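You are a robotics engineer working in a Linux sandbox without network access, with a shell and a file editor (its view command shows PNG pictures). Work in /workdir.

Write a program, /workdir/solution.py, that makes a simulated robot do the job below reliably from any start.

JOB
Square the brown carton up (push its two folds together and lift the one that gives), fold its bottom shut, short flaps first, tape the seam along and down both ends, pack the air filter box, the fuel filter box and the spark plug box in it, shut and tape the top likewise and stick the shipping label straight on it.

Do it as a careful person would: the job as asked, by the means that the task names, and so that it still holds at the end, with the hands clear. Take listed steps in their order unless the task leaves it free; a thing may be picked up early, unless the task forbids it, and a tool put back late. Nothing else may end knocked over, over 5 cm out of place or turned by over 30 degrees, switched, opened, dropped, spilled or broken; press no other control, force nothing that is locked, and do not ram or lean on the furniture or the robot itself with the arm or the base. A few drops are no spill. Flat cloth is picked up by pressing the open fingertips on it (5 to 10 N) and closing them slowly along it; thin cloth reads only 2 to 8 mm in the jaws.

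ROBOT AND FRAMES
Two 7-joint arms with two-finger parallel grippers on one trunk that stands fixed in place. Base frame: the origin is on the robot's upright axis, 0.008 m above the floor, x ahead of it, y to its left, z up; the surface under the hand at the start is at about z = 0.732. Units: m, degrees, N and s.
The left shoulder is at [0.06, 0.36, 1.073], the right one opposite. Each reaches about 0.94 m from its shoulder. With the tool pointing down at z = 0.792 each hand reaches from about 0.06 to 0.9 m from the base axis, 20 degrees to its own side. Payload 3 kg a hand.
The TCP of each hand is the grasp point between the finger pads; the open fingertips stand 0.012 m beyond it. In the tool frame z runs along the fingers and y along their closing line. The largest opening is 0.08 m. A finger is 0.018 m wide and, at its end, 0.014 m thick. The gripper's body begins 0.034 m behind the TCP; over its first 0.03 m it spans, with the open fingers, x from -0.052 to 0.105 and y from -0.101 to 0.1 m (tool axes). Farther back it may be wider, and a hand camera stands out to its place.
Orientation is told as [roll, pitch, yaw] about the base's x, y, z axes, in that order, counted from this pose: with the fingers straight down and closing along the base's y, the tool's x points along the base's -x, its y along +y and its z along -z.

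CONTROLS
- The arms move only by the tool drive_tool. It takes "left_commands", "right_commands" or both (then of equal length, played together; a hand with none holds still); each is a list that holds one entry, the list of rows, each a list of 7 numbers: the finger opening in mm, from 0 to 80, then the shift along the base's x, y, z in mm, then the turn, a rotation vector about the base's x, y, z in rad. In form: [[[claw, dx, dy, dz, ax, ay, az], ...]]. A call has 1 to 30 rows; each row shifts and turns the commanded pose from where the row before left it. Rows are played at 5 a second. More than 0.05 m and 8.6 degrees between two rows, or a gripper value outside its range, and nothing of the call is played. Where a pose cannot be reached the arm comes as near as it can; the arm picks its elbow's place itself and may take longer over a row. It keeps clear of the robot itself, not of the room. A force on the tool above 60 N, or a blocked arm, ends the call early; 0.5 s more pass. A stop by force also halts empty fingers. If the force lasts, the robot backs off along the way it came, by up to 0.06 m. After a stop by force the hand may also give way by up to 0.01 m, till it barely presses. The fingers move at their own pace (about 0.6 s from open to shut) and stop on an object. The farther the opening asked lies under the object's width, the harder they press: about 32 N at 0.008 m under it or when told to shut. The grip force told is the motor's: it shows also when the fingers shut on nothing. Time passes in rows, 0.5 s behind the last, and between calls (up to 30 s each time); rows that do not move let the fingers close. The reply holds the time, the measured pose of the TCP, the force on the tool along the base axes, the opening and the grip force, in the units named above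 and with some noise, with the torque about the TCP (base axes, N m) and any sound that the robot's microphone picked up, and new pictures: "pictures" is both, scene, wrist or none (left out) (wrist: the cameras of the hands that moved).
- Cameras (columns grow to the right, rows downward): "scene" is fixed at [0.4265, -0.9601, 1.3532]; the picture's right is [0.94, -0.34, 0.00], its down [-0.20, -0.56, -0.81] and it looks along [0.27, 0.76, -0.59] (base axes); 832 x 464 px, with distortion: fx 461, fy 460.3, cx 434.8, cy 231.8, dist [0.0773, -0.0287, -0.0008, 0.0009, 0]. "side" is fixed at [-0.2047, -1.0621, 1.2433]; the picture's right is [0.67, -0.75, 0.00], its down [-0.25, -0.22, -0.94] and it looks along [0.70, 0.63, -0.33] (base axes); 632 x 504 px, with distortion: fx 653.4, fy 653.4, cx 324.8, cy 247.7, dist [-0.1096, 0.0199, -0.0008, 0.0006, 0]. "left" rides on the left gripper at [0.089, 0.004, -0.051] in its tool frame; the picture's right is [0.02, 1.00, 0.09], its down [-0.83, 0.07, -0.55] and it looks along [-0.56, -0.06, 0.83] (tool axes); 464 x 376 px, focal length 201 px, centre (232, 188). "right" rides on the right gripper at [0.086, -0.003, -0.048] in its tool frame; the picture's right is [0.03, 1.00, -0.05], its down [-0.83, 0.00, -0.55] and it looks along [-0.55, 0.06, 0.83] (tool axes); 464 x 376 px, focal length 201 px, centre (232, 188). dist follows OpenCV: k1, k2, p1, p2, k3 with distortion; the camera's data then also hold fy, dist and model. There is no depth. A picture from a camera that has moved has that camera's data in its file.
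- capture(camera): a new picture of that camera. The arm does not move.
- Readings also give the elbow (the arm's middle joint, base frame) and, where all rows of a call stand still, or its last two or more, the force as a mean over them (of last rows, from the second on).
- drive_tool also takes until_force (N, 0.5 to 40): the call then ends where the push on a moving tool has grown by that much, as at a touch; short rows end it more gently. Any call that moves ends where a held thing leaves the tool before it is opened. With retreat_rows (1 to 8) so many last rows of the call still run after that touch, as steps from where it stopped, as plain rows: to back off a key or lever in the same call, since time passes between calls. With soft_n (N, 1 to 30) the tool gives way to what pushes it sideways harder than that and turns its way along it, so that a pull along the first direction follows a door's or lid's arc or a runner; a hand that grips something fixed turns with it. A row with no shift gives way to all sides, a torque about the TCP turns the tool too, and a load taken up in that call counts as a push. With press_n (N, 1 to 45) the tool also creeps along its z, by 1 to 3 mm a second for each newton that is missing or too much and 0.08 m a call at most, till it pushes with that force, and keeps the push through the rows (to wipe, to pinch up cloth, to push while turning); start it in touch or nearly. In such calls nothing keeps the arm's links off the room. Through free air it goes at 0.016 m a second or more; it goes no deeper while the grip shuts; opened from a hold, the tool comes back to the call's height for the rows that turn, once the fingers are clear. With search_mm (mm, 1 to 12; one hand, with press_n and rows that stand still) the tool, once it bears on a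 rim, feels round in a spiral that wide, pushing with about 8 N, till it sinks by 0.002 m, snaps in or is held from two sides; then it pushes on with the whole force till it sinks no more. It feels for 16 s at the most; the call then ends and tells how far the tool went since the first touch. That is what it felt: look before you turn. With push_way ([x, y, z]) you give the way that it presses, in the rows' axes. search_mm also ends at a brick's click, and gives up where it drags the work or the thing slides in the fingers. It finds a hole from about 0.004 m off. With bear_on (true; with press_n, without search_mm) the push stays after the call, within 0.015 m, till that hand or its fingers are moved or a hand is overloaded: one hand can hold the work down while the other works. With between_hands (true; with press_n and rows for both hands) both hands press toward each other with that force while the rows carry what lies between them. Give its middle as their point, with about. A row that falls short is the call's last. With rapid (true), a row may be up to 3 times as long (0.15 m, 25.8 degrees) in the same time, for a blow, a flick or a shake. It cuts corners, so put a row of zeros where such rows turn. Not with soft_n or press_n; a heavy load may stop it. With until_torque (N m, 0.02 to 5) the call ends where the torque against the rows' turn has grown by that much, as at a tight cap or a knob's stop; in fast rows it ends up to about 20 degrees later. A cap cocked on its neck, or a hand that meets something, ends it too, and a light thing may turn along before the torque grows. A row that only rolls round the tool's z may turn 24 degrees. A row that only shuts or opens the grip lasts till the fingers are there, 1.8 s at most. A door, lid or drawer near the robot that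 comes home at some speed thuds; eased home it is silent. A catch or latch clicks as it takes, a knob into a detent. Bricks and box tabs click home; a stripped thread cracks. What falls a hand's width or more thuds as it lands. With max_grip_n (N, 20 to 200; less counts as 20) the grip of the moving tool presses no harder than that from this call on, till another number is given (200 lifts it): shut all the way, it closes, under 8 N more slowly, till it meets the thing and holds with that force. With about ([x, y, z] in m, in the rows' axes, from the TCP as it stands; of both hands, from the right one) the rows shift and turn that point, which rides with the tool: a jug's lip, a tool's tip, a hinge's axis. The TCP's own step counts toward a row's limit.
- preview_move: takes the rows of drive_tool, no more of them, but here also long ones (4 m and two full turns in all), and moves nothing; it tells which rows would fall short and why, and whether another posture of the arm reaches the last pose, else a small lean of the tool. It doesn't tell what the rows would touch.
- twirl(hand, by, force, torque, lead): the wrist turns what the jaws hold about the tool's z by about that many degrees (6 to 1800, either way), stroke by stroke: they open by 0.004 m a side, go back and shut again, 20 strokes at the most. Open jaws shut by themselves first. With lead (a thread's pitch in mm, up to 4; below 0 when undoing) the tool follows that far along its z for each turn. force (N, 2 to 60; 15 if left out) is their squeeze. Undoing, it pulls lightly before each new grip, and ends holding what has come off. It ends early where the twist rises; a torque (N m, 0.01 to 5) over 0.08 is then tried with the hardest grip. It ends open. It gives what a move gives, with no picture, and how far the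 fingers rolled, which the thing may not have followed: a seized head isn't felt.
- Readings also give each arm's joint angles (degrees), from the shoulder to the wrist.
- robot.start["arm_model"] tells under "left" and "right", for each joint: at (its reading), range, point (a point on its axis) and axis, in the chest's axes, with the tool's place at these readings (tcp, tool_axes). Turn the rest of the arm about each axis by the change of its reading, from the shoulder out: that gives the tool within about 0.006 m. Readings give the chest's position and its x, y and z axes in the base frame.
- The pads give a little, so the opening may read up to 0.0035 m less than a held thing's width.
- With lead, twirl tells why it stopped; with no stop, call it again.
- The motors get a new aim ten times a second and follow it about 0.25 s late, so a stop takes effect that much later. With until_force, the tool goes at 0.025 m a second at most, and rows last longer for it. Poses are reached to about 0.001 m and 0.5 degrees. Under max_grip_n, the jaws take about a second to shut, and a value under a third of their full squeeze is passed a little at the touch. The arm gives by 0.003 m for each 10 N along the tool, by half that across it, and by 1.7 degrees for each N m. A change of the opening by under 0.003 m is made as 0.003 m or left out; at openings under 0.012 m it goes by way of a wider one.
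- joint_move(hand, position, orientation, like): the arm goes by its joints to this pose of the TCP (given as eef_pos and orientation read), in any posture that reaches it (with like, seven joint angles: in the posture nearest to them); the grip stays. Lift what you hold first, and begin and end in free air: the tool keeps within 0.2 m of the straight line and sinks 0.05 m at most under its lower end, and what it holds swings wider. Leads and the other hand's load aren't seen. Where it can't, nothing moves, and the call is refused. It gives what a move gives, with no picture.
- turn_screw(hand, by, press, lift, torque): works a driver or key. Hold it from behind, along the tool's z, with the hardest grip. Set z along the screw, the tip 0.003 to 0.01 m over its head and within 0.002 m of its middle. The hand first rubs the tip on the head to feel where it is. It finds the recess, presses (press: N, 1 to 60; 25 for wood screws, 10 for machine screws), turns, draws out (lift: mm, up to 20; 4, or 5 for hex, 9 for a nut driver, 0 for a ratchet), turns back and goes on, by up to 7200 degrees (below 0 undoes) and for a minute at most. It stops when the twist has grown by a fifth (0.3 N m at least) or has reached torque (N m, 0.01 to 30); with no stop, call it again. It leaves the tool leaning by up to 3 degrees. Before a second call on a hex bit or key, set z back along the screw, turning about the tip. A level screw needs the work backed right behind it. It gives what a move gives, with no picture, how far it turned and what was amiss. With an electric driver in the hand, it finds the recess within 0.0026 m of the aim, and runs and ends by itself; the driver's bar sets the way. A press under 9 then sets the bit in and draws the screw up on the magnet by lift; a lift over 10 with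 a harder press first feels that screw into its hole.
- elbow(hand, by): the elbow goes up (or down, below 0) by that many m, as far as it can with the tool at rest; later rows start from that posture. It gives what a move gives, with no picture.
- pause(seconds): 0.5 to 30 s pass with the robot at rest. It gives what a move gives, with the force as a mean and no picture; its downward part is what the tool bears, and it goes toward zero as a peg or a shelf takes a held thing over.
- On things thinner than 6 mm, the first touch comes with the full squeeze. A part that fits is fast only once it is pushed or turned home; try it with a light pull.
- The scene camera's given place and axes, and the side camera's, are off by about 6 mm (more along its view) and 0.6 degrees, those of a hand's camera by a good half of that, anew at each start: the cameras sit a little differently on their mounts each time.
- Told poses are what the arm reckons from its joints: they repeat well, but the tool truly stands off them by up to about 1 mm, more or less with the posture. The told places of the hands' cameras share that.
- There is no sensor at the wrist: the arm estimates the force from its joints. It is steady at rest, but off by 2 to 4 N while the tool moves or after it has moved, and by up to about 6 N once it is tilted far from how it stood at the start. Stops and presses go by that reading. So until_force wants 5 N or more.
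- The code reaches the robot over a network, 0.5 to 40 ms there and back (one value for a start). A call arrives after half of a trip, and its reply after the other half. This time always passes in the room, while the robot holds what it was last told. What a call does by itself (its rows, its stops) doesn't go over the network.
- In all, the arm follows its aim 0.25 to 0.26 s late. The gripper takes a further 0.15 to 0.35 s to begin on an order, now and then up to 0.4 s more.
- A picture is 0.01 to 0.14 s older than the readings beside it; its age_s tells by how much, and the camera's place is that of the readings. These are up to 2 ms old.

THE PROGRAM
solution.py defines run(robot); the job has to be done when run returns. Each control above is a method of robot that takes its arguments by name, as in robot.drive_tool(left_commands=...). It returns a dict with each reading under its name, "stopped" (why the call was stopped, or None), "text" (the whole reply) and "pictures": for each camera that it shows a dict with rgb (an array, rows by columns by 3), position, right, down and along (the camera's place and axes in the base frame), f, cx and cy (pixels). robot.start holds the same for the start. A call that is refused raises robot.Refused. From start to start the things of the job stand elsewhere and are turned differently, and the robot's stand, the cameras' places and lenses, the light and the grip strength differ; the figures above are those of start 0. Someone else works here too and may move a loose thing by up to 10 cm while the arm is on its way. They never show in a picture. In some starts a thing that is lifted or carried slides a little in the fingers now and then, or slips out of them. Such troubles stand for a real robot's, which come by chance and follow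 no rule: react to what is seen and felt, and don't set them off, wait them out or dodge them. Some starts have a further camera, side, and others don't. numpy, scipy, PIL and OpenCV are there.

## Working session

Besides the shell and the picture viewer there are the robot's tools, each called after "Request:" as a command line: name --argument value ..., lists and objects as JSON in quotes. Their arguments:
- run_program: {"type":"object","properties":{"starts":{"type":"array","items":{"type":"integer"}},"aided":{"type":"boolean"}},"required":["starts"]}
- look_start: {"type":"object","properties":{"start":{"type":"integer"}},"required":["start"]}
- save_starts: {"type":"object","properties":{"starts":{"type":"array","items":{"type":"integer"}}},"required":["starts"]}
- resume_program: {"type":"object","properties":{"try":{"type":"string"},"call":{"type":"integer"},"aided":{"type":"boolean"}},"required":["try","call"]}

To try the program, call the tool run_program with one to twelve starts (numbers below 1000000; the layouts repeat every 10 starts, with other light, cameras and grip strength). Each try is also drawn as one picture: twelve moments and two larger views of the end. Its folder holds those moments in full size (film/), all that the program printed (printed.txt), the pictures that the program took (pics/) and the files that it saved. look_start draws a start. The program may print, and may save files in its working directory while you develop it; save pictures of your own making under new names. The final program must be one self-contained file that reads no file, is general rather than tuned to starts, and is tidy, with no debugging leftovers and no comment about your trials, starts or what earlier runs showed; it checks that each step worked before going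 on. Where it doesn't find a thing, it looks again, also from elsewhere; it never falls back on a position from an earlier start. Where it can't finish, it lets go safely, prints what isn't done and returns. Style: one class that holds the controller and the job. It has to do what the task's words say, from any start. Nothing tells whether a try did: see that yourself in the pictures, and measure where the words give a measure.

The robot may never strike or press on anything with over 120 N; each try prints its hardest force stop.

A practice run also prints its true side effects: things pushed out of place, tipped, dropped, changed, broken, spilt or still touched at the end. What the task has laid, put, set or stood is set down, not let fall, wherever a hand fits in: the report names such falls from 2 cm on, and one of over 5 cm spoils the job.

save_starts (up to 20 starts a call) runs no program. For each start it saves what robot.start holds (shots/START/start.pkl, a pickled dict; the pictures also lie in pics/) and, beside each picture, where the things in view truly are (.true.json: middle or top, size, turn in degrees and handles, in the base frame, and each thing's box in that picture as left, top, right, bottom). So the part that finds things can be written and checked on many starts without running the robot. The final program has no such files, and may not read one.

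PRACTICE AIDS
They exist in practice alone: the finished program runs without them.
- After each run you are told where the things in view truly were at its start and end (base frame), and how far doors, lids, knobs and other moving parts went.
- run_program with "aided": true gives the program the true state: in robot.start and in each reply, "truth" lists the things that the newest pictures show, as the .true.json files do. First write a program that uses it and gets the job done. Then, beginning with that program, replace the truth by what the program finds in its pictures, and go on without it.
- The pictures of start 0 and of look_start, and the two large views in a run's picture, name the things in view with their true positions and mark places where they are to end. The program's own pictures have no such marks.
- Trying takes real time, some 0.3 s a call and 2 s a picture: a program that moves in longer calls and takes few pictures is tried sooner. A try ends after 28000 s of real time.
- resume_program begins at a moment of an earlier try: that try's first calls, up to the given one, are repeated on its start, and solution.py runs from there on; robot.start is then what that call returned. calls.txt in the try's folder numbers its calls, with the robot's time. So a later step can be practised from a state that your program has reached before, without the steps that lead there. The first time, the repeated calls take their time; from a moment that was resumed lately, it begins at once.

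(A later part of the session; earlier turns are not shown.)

```bash
cd /workdir && ls && ls src dev && cat src/a_base.py
```

```text
__pycache__
dev
lg.sh
mk.sh
mont.py
pics
runs
shots
solution.py
src
start0
summ.py
dev:
col.py
e1.py
e10.py
e11.py
e12.py
e13.py
e14.py
e15.py
e16.py
e17.py
e18.py
e19.py
e2.py
e20.py
e21.py
e22.py
e23.py
e24.py
e25.py
e26.py
e27.py
e28.py
e3.py
e4.py
e5.py
e6.py
e7.py
e8.py
e9.py
feas.py
flap.py
gun.py
kin.py
lib.py
map.py
off.py
reach.py
s1.py
t1.py
truth.pkl
turn.py
v1.py
vis.py
worlds.pkl

src:
a_base.py
b_paths.py
c_vision.py
d_control.py
e_seeing.py
"""Erects a flat carton, tapes its bottom, packs three boxes, tapes its top and labels it."""
import itertools

import cv2
import numpy as np
from scipy import ndimage, optimize
from scipy.spatial.transform import Rotation

X, Y, Z = np.eye(3)
LEVEL = np.array([1.0, 1.0, 0.0])
HANDS = ('left', 'right')
SIDE = {'left': 1, 'right': -1}
OTHER = {'left': 'right', 'right': 'left'}

# The robot. Spheres are (x, y, z, radius) in the frame of the tool or of the forearm.
TOOL_DOWN = np.diag([-1.0, 1.0, -1.0])
SHOULDER = {hand: np.array([0.06, 0.36 * SIDE[hand], 1.073]) for hand in HANDS}
UPPER_ARM, FOREARM, WRIST = np.array([[0.0825, 0, 0.316], [-0.0825, 0, 0.384], [-0.088, 0, 0.207]])
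JOINT_LOW, JOINT_HIGH = np.radians([[-164, -99, -164, 26, -164, -33, -209], [164, 99, 164, 174, 164, 179, 119]])
TIP, TIP_HALF, TIP_THICK = 0.0117, 0.0087, 0.0125
HAND_SPHERES = np.array(
    [(0.002, y, z, 0.027) for y in (-0.078, -0.04, 0, 0.04, 0.078) for z in (-0.062, -0.095)]
    + [(-0.034, 0, -0.065, 0.024), (0.094, 0, -0.066, 0.02), (0.055, 0, -0.088, 0.012), (0, -0.055, -0.135, 0.03),
       (0, 0, -0.14, 0.046), (0, 0, -0.19, 0.048), (0, 0, -0.24, 0.05)])
FOREARM_SPHERES = np.array([(0, 0, 0, 0.056), (0, 0.085, 0, 0.05), (0, 0.085, -0.08, 0.04),
                            (0, 0.05, -0.17, 0.05), (0, 0, -0.25, 0.06), (0.08, 0, -0.38, 0.08)])

# The carton: inside length and width, flap depth, card thickness, and creases from the middle.
LENGTH, WIDTH, FLAP, CARD = 0.22, 0.15, 0.075, 0.0034
LONG_CREASE, SHORT_CREASE = 0.0505, 0.047
END_WALL, SIDE_WALL = (LENGTH + CARD) / 2, (WIDTH + CARD) / 2
LID = LONG_CREASE + CARD / 2
ON_FLAPS, ON_SIDE, ON_END = LONG_CREASE + FLAP, WIDTH / 2 + CARD, LENGTH / 2 + CARD

# The tape gun as it lies: from the handle's middle, x toward the head and z up.
GUN_HEIGHT = 0.029
GUN_ROLL, GUN_ROLLER, ROLLER_RADIUS = np.array([0.131, 0.03, 0]), np.array([0.235, -0.03, 0]), 0.012

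GOODS = {'spark plug box': np.array([0.085, 0.028, 0.028]),
         'air filter box': np.array([0.11, 0.055, 0.04]),
         'fuel filter box': np.array([0.07, 0.042, 0.04])}
LABEL, FEEDER, LABEL_OVERHANG = np.array([0.114, 0.076, 0.0]), np.array([0.118, 0.12, 0.075]), 0.026


# ---------------------------------------------------------------- geometry
# A pose is (position, axes), a waypoint (position, axes, opening in mm), a box (middle, axes, half sizes).

def unit(v):
    return np.asarray(v, float) / np.linalg.norm(v, axis=-1, keepdims=True)


def cos(degrees):
    return np.cos(np.radians(degrees))


def sin(degrees):
    return np.sin(np.radians(degrees))


def turn(axis, degrees):
    return Rotation.from_rotvec(unit(axis) * np.radians(degrees)).as_matrix()


def rotvec(axes):
    return Rotation.from_matrix(axes).as_rotvec()


def heading(v):
    return np.degrees(np.arctan2(v[1], v[0]))


def wrap(degrees, about=0.0, period=360.0):
    return (degrees - about + period / 2) % period - period / 2 + about


def aim(z, x):
    """Axes with the given z, and with x as near to the given one as can be."""
    z = unit(z)
    x = unit(x - z * (x @ z))
    return np.column_stack([x, np.cross(z, x), z])


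def within(frame, thing):
    """A pose, waypoint or box that is told in a frame, told outside of it."""
    return (frame[0] + frame[1] @ thing[0], frame[1] @ thing[1], *thing[2:])


def inverse(pose):
    return -pose[1].T @ pose[0], pose[1].T


def placed(frame, paths):
    return {hand: [within(frame, point) for point in path] for hand, path in paths.items()}


def blend(a, b, share):
    swing = Rotation.from_rotvec(rotvec(b[1] @ a[1].T) * share).as_matrix()
    return (a[0] + (b[0] - a[0]) * share, swing @ a[1], *b[2:])


def shifted(point, by):
    return (point[0] + by, *point[1:])


def opened(point, opening):
    return point[0], point[1], opening


def filled(box, radius=0.012):
    """Spheres that stand for a box."""
    middle, axes, half = box
    inner = np.maximum(np.asarray(half) - radius, 0)
    grid = np.array(list(itertools.product(*[np.linspace(-h, h, int(np.ceil(h / 0.02)) + 1) for h in inner])))
    return np.column_stack([middle + grid @ axes.T, np.full(len(grid), radius * 1.2)])


def clearance(spheres, boxes):
    """The least distance between the spheres and the boxes."""
    least = 1.0
    for middle, axes, half in boxes:
        over = np.abs((spheres[..., :3] - middle) @ axes) - half
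        distance = np.linalg.norm(np.maximum(over, 0), axis=-1) + np.minimum(over.max(-1), 0)
        least = min(least, (distance - spheres[..., 3]).min())
    return least


# ---------------------------------------------------------------- kinematics

def joint_turn(angle, about):
    i, j = (about + 1) % 3, (about + 2) % 3
    axes = np.zeros(np.shape(angle) + (3, 3))
    axes[..., about, about] = 1
    axes[..., i, i] = axes[..., j, j] = np.cos(angle)
    axes[..., j, i] = np.sin(angle)
    axes[..., i, j] = -axes[..., j, i]
    return axes


def arm_frames(hand, joints):
    """The poses of the forearm, at the wrist, and of the tool."""
    q = np.moveaxis(joints * np.array([-SIDE[hand], 1] * 4)[:7], -1, 0)
    upper = joint_turn(q[0], 2) @ joint_turn(q[1], 1) @ joint_turn(q[2], 2)
    lower = upper @ joint_turn(q[3], 1)
    wrist = SHOULDER[hand] + upper @ UPPER_ARM + lower @ FOREARM
    forearm = lower @ joint_turn(q[4], 2)
    bent = forearm @ joint_turn(q[5], 1)
    return (wrist, forearm), (wrist + bent @ WRIST, bent @ joint_turn(q[6], 2))


def arm_spheres(hand, joints, opening=80, load=()):
    """Spheres that stand for the forearm, the hand and its load, for each row of joints."""
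    fingers = [(0, side * (opening / 2000 + y), z, r) for side in (-1, 1)
               for y, z, r in ((0.006, 0.002, 0.0095), (0.015, -0.022, 0.013))]
    parts = []
    for (place, axes), spheres in zip(arm_frames(hand, joints), (FOREARM_SPHERES, np.array([*HAND_SPHERES, *load, *fingers]))):
        middles = place[:, None] + spheres[:, :3] @ axes.transpose(0, 2, 1)
        parts.append(np.dstack([middles, np.broadcast_to(spheres[:, 3], middles.shape[:2])]))
    return np.concatenate(parts, axis=1)


def postures(hand, path, count=110):
    """For each pose, postures that are sampled along the last joint, and their strain (infinite if void)."""
    sense = -SIDE[hand]
    place = np.array([point[0] for point in path]) - SHOULDER[hand]
    q7 = np.tile(np.linspace(JOINT_LOW[6], JOINT_HIGH[6], count), 2)
    bent = np.array([point[1] for point in path])[:, None] @ joint_turn(-sense * q7, 2)
    reach = np.einsum('pnij,pi->pnj', bent, place) - WRIST
    a, b = np.linalg.norm(UPPER_ARM), np.linalg.norm(FOREARM)
    cos4 = ((reach ** 2).sum(-1) - a * a - b * b) / (2 * a * b)
    q4 = np.arccos(UPPER_ARM @ FOREARM / a / b) + np.arccos(np.clip(cos4, -1, 1))
    arm = joint_turn(-q4, 1) @ UPPER_ARM + FOREARM
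    sin5 = -reach[..., 1] / arm[..., 0]
    q5 = np.arcsin(np.clip(sin5, -1, 1))
    q5[:, count:] = np.pi - q5[:, count:]
    q6 = np.arctan2(arm[..., 0] * np.cos(q5), arm[..., 2]) - np.arctan2(reach[..., 0], reach[..., 2])
    upper = bent @ joint_turn(-q6, 1) @ joint_turn(-q5, 2) @ joint_turn(-q4, 1)
    flip = np.where(upper[..., 0, 2] - upper[..., 2, 0] >= 0, 1, -1)
    joints = np.stack([sense * np.arctan2(flip * upper[..., 1, 2], flip * upper[..., 0, 2]),
                       flip * np.arccos(np.clip(upper[..., 2, 2], -1, 1)),
                       sense * np.arctan2(flip * upper[..., 2, 1], -flip * upper[..., 2, 0]),
                       q4, sense * q5, q6, np.broadcast_to(q7, q6.shape)], -1)
    joints = wrap(joints, (JOINT_LOW + JOINT_HIGH) / 2, 2 * np.pi)
    margin = np.degrees(np.minimum(joints - JOINT_LOW, JOINT_HIGH - joints))
    strain = (np.maximum(1 - margin / 25, 0) ** 2).sum(-1) + 0.3 * upper[..., 2, 1] ** 2 + 0.02 * joints[..., 2] ** 2
    strain += 4 * np.maximum(0.2 - upper[..., 2, 2], 0)
    return joints, np.where((np.abs(cos4) < 1) & (np.abs(sin5) < 1) & (margin.min(-1) > 2), strain, np.inf)


def easiest(hand, path, count=110):
    """The easiest posture for each pose by itself, and its strain."""
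    joints, strain = postures(hand, path, count)
    best = (np.arange(len(path)), strain.argmin(1))
    return joints[best], strain[best]


def first_posture(hand, path, now):
    """The posture at the first pose from which the rest of the path follows most easily."""
    joints, strain = postures(hand, path, 220)
    layers = [(q[np.isfinite(s)], s[np.isfinite(s)]) for q, s in zip(joints, strain)]
    if not len(layers[0][0]):
        raise RuntimeError(f'a place is out of reach of the {hand} hand')
    later, cost = None, 0
    for q, s in reversed([layer for layer in layers if len(layer[0])]):
        cost = s if later is None else s + (cost + 0.3 * ((q[:, None] - later) ** 2).sum(-1)).min(1)
        later = q
    return later[np.argmin(cost + 0.01 * ((later - now) ** 2).sum(-1))]
```

```bash
cd /workdir && cat src/b_paths.py src/c_vision.py
```

```text
# ---------------------------------------------------------------- hand poses
# They are told in the carton's frame: on the table under its middle, x along its length and z up.
# While it lies crosswise x points to the robot's right; once it stands lengthwise, away from the robot.

def at_fold(side, lean, x, z):
    """The fingertips' inner edge at a fold of the flat carton."""
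    axes = aim(-cos(lean) * Z - side * sin(lean) * X, side * X)
    return x * X + z * Z - axes @ [-TIP_HALF, 0, TIP], axes, 50


def at_lifted_fold(angle, inward, down, lean=0):
    return at_fold(1, lean, LENGTH / 2 + WIDTH * cos(angle) - inward, CARD + WIDTH * sin(angle) - down)


def raising_paths():
    """Both folds are pushed together and the right one is lifted till the walls stand upright."""
    edge = -LENGTH / 2
    early, middle, late = (6, 9, 12, 16, 20), range(25, 51, 5), range(55, 91, 5)
    return {'left': [at_fold(-1, 9, edge + 0.006, 0.0035) for _ in early]
            + [at_fold(-1, 15, edge + 0.003 - max(0, a - 66) * 0.0011, 0.0035) for a in (*middle, *late)],
            'right': [at_lifted_fold(a, 0.007, 0.002, 15) for a in early]
            + [at_lifted_fold(a, 0.004, 0.002 + (a - 20) * 0.00013, 25 - a / 2) for a in middle]
            + [at_lifted_fold(a, 0.002, 0.007) for a in late]}


def clamping_paths(axis, half, stages, slope=18):
    """The hands face each other along an axis that points to the right one. Stages: (middle, roll, gap)."""
    paths = {}
    for hand in HANDS:
        out = -SIDE[hand] * axis
        paths[hand] = []
        for middle, roll, gap in stages:
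            axes = turn(axis, roll) @ aim(-cos(slope) * out - sin(slope) * Z, Z)
            paths[hand].append((middle + out * (half + gap) - axes @ [TIP_HALF, 0, TIP], axes, 50))
    return paths


def pinching_paths(rise, opening):
    """Each hand has the top edge of an upright long flap between its fingers."""
    return {hand: [(np.array([-SIDE[hand] * 0.07, SIDE[hand] * SIDE_WALL, 2 * ON_FLAPS - 0.012 + rise]),
                    aim(SIDE[hand] * sin(lean) * X - cos(lean) * Z, -SIDE[hand] * X), opening)]
            for hand, lean in (('left', 20), ('right', 5))}


def long_flap_paths(middle, stages):
    """The inner fingertips at (outward, up, lean) from the creases of the long flaps."""
    paths = {hand: [] for hand in HANDS}
    for hand, (outward, up, lean) in itertools.product(HANDS, stages):
        out = SIDE[hand] * Y
        axes = aim(-cos(lean) * Z - sin(lean) * out, -X)
        tip = out * (SIDE_WALL + outward) + (middle + LONG_CREASE + up) * Z
        paths[hand].append((tip - TIP * axes[:, 2] + 0.04 * (cos(lean) * out - sin(lean) * Z), axes, 80))
    return paths


def pulling_out(angle, radius=0.05):
    return radius * sin(angle) - CARD / 2 * cos(angle), radius * cos(angle) + CARD / 2 * sin(angle), 20


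def pushing_in(angle, radius=0.034, lean=20):
    behind = TIP_THICK if angle < 90 - lean else 0
    radius += behind
    return (CARD / 2 * cos(angle) - radius * sin(angle) + behind * cos(lean),
            CARD / 2 * sin(angle) + radius * cos(angle) - behind * sin(lean), lean)


def short_flap_paths(middle, stages):
    """Both fingertips of each hand on a short flap. Stages: (its angle, distance from its crease, gap)."""
    paths = {hand: [] for hand in HANDS}
    for (hand, lean), (angle, radius, gap) in itertools.product((('left', 15), ('right', -8)), stages):
        out = -SIDE[hand] * X
        axes = aim(-cos(lean) * Z - sin(lean) * out, out)
        along, off = cos(angle) * Z - sin(angle) * out, cos(angle) * out + sin(angle) * Z
        touch = END_WALL * out + (middle + SHORT_CREASE) * Z + radius * along + (CARD / 2 + gap) * off
        edge = TIP_HALF * np.clip((angle + lean - 90) / 15, -1, 1)
        paths[hand].append((touch - axes @ [edge, 0, TIP], axes, 30))
    return paths


def on_lid(middle, x, y, rise, lean=0, opening=80):
    """The fingertips on the shut flaps; a leaning hand comes from the left."""
    axes = aim(-cos(lean) * Z - sin(lean) * Y, -Y if lean else -X)
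    return np.array([x, y, middle + LID + TIP * cos(lean) + TIP_HALF * sin(lean) + rise]), axes, opening


def gun_at(middle, x, rise, slope):
    """The gun's pose with its roller at x and so far over the lid, its handle sloping up toward the robot."""
    ahead = cos(slope) * X - sin(slope) * Z
    axes = aim(-Y, ahead)
    return x * X + (middle + LID + rise) * Z - axes @ GUN_ROLLER, axes


def gun_grip(lean=8, tilt=0):
    """The tool's pose on the handle, in the gun's frame."""
    return 0.03 * X, turn(X, tilt) @ aim(sin(lean) * X - cos(lean) * Z, -X)


def box_grip(size, way, lean, tilt=0):
    """The tool's pose on a box, in the frame at the middle of its base; the camera is toward way * x."""
    return (way * 0.0006 * lean * X + (size[2] - 0.004) * Z,
            turn(X, tilt) @ aim(way * sin(lean) * X - cos(lean) * Z, way * X))


def label_grip(x, rise, pitch, way, opening=0):
    """The tool points along x and down, and its fingers close on the label's faces."""
    return x * X + rise * Z, aim(cos(pitch) * X - sin(pitch) * Z, way * Y), opening


# ---------------------------------------------------------------- shapes, as lists of boxes

def level_frame(x, y, yaw, z):
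    return np.array([x, y, z]), joint_turn(np.radians(yaw), 2)


def carton_tube(angle, upper, lower):
    """Walls and flaps round the z axis. The flaps' angles go: long at -y, short at +x, long at +y, short at -x."""
    ahead = np.array([cos(angle), sin(angle), 0])
    corner, panels = -LENGTH / 2 * X - WIDTH / 2 * ahead, []
    for i, (along, size) in enumerate(((X, LENGTH), (ahead, WIDTH), (-X, LENGTH), (-ahead, WIDTH))):
        out, crease = np.array([along[1], -along[0], 0]), SHORT_CREASE if i % 2 else LONG_CREASE
        middle = corner + size / 2 * along + CARD / 2 * out
        panels.append((middle, np.array([along, out, Z]).T, np.array([size / 2, CARD / 2, crease])))
        for up, folded in ((Z, upper[i]), (-Z, lower[i])):
            span, face = cos(folded) * up - sin(folded) * out, cos(folded) * out + sin(folded) * up
            panels.append((middle + crease * up + FLAP / 2 * span, np.array([along, face, span]).T,
                           np.array([size / 2 - 0.003 * (i % 2), CARD / 2, FLAP / 2])))
        corner = corner + size * along
    return panels


def lying_carton(angle):
    frame = WIDTH / 2 * (cos(angle) * X + sin(angle) * Z) + CARD * Z, turn(X, 90)
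    return [within(frame, panel) for panel in carton_tube(angle, [0] * 4, [0] * 4)]


def standing_carton(middle, angle, flaps):
    return [shifted(panel, middle * Z) for panel in carton_tube(angle, flaps, [90 * (middle < ON_FLAPS)] * 4)]


def block(size, x=0.0, y=0.0, base=0.0):
    return np.array([x, y, base + size[2] / 2]), np.eye(3), np.array(size) / 2


def disc(middle, radius):
    return [(middle, turn(Z, a), np.array([radius, radius * 0.199, 0.0002])) for a in np.arange(0, 180, 22.5)]


GUN_HANDLE = block((0.12, 0.022, 0.03), base=-0.015)
GUN_RED_PARTS = [GUN_HANDLE, *disc(GUN_ROLL + 0.026 * Z, 0.036)]
GUN_BODY = [GUN_HANDLE, block((0.09, 0.05, 0.058), 0.205, -0.02, -GUN_HEIGHT),
            *[(GUN_ROLL, turn(Z, a), np.array([0.056, 0.023, GUN_HEIGHT])) for a in range(0, 180, 45)]]
LABEL_SHEET = block(LABEL + 0.0002 * Z, base=FEEDER[2] - 0.0005)
FEEDER_BODY = block(FEEDER, LABEL_OVERHANG)
BOARD_FACE = within((0 * X, turn(Y, 28)), block((0.004, 0.42, 0.3)))


# ---------------------------------------------------------------- pictures
# A view is a picture with its camera's pose, its tones (warmth, greenness, lightness) and the mask of
# what the robot doesn't hide. Maps lie on the table's plane.

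CELL = 0.004
GRID = np.stack(np.meshgrid(np.arange(0.3, 1.3, CELL), np.arange(-1.2, 0.7, CELL), [0.0], indexing='ij'), -1)[:, :, 0]
CORNERS = np.array(list(itertools.product((-1.0, 1.0), repeat=3)))
EDGES = [(a, b) for a, b in itertools.combinations(CORNERS, 2) if (a != b).sum() == 1]


def project(view, points):
    local = (points - view['camera'][0]) @ view['camera'][1]
    pixels = local[..., :2] / np.maximum(local[..., 2:], 0.005) * view['f'] + [view['cx'] - 0.5, view['cy'] - 0.5]
    return np.clip(pixels, -9000, 9000)


def sample(image, pixels, outside=0):
    flat = pixels.astype(np.float32).reshape(len(pixels), -1, 2)
    values = cv2.remap(image, flat, None, cv2.INTER_LINEAR, borderValue=outside)
    return values.reshape(pixels.shape[:-1] + image.shape[2:])


def corners(box):
    return box[0] + CORNERS * box[2] @ box[1].T


def rays_meet(view, pixels, boxes):
    eye, axes = view['camera']
    rays = np.column_stack([(pixels - [view['cx'] - 0.5, view['cy'] - 0.5]) / view['f'], np.ones(len(pixels))]) @ axes.T
    met = np.zeros(len(pixels), bool)
    for middle, box_axes, half in boxes:
        origin, way = (eye - middle) @ box_axes, rays @ box_axes + 1e-12
        a, b = (-half - origin) / way, (half - origin) / way
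        met |= np.maximum(np.minimum(a, b).max(1), 0) < np.maximum(a, b).min(1)
    return met


def tones(rgb):
    red, green, blue = np.log(cv2.GaussianBlur(rgb.astype(np.float32), (0, 0), 0.8) + 6).transpose(2, 0, 1)
    return np.dstack([red - blue, green - (red + blue) / 2, (red + green + blue) / 3])


def above(value, limit, width):
    return np.clip(0.5 + (value - limit) / width, 0, 1)


def likeness(view, colour):
    """How much each pixel looks like a colour, from 0 to 1."""
    warm, green, light = view['tones'].transpose(2, 0, 1)
    tests = {
        'table': lambda: above(-0.1, warm, 0.14) * above(light, -0.6, 0.2),
        'card': lambda: above(warm, 0.38, 0.2) * above(green, -0.22, 0.1),
        'tape': lambda: above(warm, 0.95, 0.25),
        'red': lambda: above(warm, 0.45, 0.3) * above(-0.22, green, 0.15),
        'white': lambda: above(light, 0.1, 0.3) * above(0.4, np.abs(warm - 0.1), 0.15),
        'pale': lambda: above(warm, -0.08, 0.14) * above(light, -0.4, 0.3),
        'dark': lambda: above(-0.3, light, 0.3) * above(0.45, np.abs(warm + 0.1), 0.15),
        'spark plug box': lambda: above(warm, 0.5, 0.3) * above(green - 0.12 * warm, 0.14, 0.12),
        'air filter box': lambda: above(0.3, warm, 0.2) * above(green, 0.26, 0.15),
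        'fuel filter box': lambda: above(-0.6, warm + 0.7 * green, 0.25),
    }
    return tests[colour]().astype(np.float32)


def unhidden(view, other_arm):
    """The mask of the pixels that neither the camera's own hand nor the other arm hides."""
    mask = np.ones(view['rgb'].shape[:2], np.uint8)
    half = view['gap'] / 2
    parts = [corners(block((0.056, 0.21, 0.02), base=-0.055))]
    for side in (-1, 1):
        tip = corners(block((0.019, 0.015, 0.022), y=side * (half + 0.007), base=-0.01))
        parts.append(np.vstack([tip, corners(block((0.024, 0.022, 0.016), y=side * (half + 0.017), base=-0.04))]))
    for part in parts:
        pixels = project(view, view['tool'][0] + part @ view['tool'][1].T)
        cv2.fillConvexPoly(mask, cv2.convexHull(pixels.astype(np.int32)), 0)
    for sphere in other_arm:
        offset = sphere[:3] - view['camera'][0]
        depth = offset @ view['camera'][1][:, 2]
        if depth > 0.45 * np.linalg.norm(offset):
            radius = 1.15 * view['f'] * sphere[3] * np.linalg.norm(offset) / depth ** 2
            cv2.circle(mask, project(view, sphere[:3]).astype(int).tolist(), int(radius), 0, -1)
    return cv2.erode(mask, np.ones((15, 15), np.uint8)).astype(np.float32)


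def footprints(views, colour, levels):
    """A map from -1 to 1 of where the colour shows at all the given levels; 0 where nothing is seen."""
    total, count = 0, 0
    for view in views:
        like = cv2.morphologyEx(likeness(view, colour), cv2.MORPH_CLOSE, np.ones((5, 5), np.uint8))
        pixels = [project(view, GRID + level * Z) for level in levels]
        seen = np.min([sample(view['free'], p) for p in pixels], axis=0)
        total = total + seen * (2 * np.min([sample(like, p) for p in pixels], axis=0) - 1)
        count = count + seen
    return (total / np.maximum(count, 1)).astype(np.float32)


def stencil(boxes, yaw, grow=0.0):
    """The boxes' footprint, turned and grown, as a map round their frame's origin."""
    reach = int(max(np.linalg.norm(corners(box)[:, :2], axis=1).max() for box in boxes) / CELL) + 9
    cells = np.stack(np.meshgrid(*[np.arange(-reach, reach + 1) * CELL] * 2, [0], indexing='ij'), -1)[:, :, 0]
    cells = cells @ turn(Z, yaw)
    inside = [(np.abs((cells - middle * LEVEL) @ axes) <= half + grow)[..., :2].all(-1) for middle, axes, half in boxes]
    return np.any(inside, axis=0).astype(np.float32)


def mean_under(chart, weights):
    return cv2.filter2D(chart, -1, weights / weights.sum(), borderType=cv2.BORDER_CONSTANT)


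def stands_out(chart, boxes, yaw):
    """For each place on a map, how well the boxes' footprint fits there, up to 1."""
    inside = stencil(boxes, yaw)
    return (mean_under(chart, inside) - mean_under(chart, stencil(boxes, yaw, 0.016) - inside)) / 2


def best_place(score, yaws):
    """The x, y and yaw where a map that depends on the yaw is highest, and its value there."""
    charts = np.array([score(yaw) for yaw in yaws])
    k, i, j = np.unravel_index(charts.argmax(), charts.shape)
    return [*GRID[i, j, :2], yaws[k]], charts[k, i, j]


def outline_points(boxes, owner, local):
    middles, axes, halves = (np.array(part)[owner] for part in zip(*boxes))
    return middles + np.einsum('nij,nj->ni', axes, local * halves)


def outline_matches(view, boxes, colour, reach):
    """Points on the boxes' outline with the picture's nearest fitting edge, and how many points are in view."""
    owner, local, ahead = [], [], []
    for (i, box), (a, b) in itertools.product(enumerate(boxes), EDGES):
        count = int(np.linalg.norm((b - a) * box[2]) / 0.006)
        for share in (np.arange(count) + 0.5) / max(count, 1):
            owner.append(i)
            local.append(a + (b - a) * share)
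            ahead.append(a + (b - a) * (share + 0.001))
    owner, local = np.array(owner * 2), np.array(local * 2)
    pixels = project(view, outline_points(boxes, owner, local))
    normal = unit(project(view, outline_points(boxes, owner, np.array(ahead * 2))) - pixels + 1e-9)[:, ::-1] * [1, -1]
    normal[len(normal) // 2:] *= -1
    keep = np.minimum(sample(view['free'], pixels - 3 * normal), sample(view['free'], pixels + 3 * normal)) > 0.99
    for offset, wanted in ((0.05, False), (3, False), (-2, True)):
        keep[keep] = rays_meet(view, (pixels + offset * normal)[keep], boxes) == wanted
    owner, local, pixels, normal = owner[keep], local[keep], pixels[keep], normal[keep]
    if not keep.any():
        return owner, local, pixels, normal, 0
    steps = np.arange(-reach - 3, reach + 3.1, 0.5)
    lines = pixels[:, None] + steps[:, None] * normal[:, None]
    aside = normal[:, None, ::-1] * [1, -1]
    profile = np.mean([sample(view['smooth'], lines + k * aside) for k in (-1, 0, 1)], axis=0)
    slope = np.linalg.norm(ndimage.gaussian_filter1d(profile, 1.2, axis=1, order=1), axis=-1)
    like = sample(likeness(view, colour), lines)
    drop = np.roll(like, 5, axis=1) - np.roll(like, -5, axis=1)
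    peak = (slope >= np.roll(slope, 1, axis=1)) & (slope > np.roll(slope, -1, axis=1)) & (np.abs(steps) <= reach)
    merit = peak * (drop > 0.3) * (sample(view['free'], lines) > 0.99) * drop * slope / (1 + (steps / reach) ** 2)
    rows = np.flatnonzero(merit.max(1) > 0)
    best = merit[rows].argmax(1)
    before, at, after = (slope[rows, best + k] for k in (-1, 0, 1))
    found = steps[best] + 0.25 * (before - after) / (before - 2 * at + after - 1e-9)
    return owner[rows], local[rows], pixels[rows] + found[:, None] * normal[rows], normal[rows], len(pixels)


def corrected(told, error):
    return within(told, (error[:3], Rotation.from_rotvec(error[3:]).as_matrix()))


def fit_outline(views, shape, colour, guess, spread, reaches=(12, 7, 4, 3), camera=None):
    """Fits shape(values), a list of boxes, to the views; camera(view, values) may move their cameras too.

    Returns the values, the share of the outline that was found, and how unsure each value remains.
    """
    guess, spread = np.array(guess, float), np.array(spread, float)

    def seen(scaled):
        values = guess + scaled * spread
        return shape(values), [dict(view, camera=camera(view, values)) if camera else view for view in views]

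    def misses(scaled):
        boxes, moved = seen(scaled)
        return np.concatenate([((project(view, outline_points(boxes, owner, local)) - pixels) * normal).sum(1)
                               for view, (owner, local, pixels, normal, _) in zip(moved, matches)])

    scaled, stiffness = np.zeros(len(guess)), np.eye(len(guess))
    for reach in reaches:
        boxes, moved = seen(scaled)
        matches = [outline_matches(view, boxes, colour, reach) for view in moved]
        miss = misses(scaled)
        slopes = np.array([(misses(scaled + 0.001 * e) - miss) / 0.001 for e in np.eye(len(guess))]).T
        change = 0 * scaled
        for softness in np.geomspace(reach, reach / 4, 6):
            weighted = slopes.T / (1 + ((miss + slopes @ change) / softness) ** 2) ** 2 / 4
            stiffness = weighted @ slopes + np.eye(len(guess))
            change = -np.linalg.solve(stiffness, weighted @ miss + scaled)
        scaled = scaled + change
    share = (np.abs(misses(scaled)) < 2).sum() / max(sum(match[-1] for match in matches), 15)
    return guess + scaled * spread, share, spread * np.sqrt(np.diag(np.linalg.inv(stiffness)))
```

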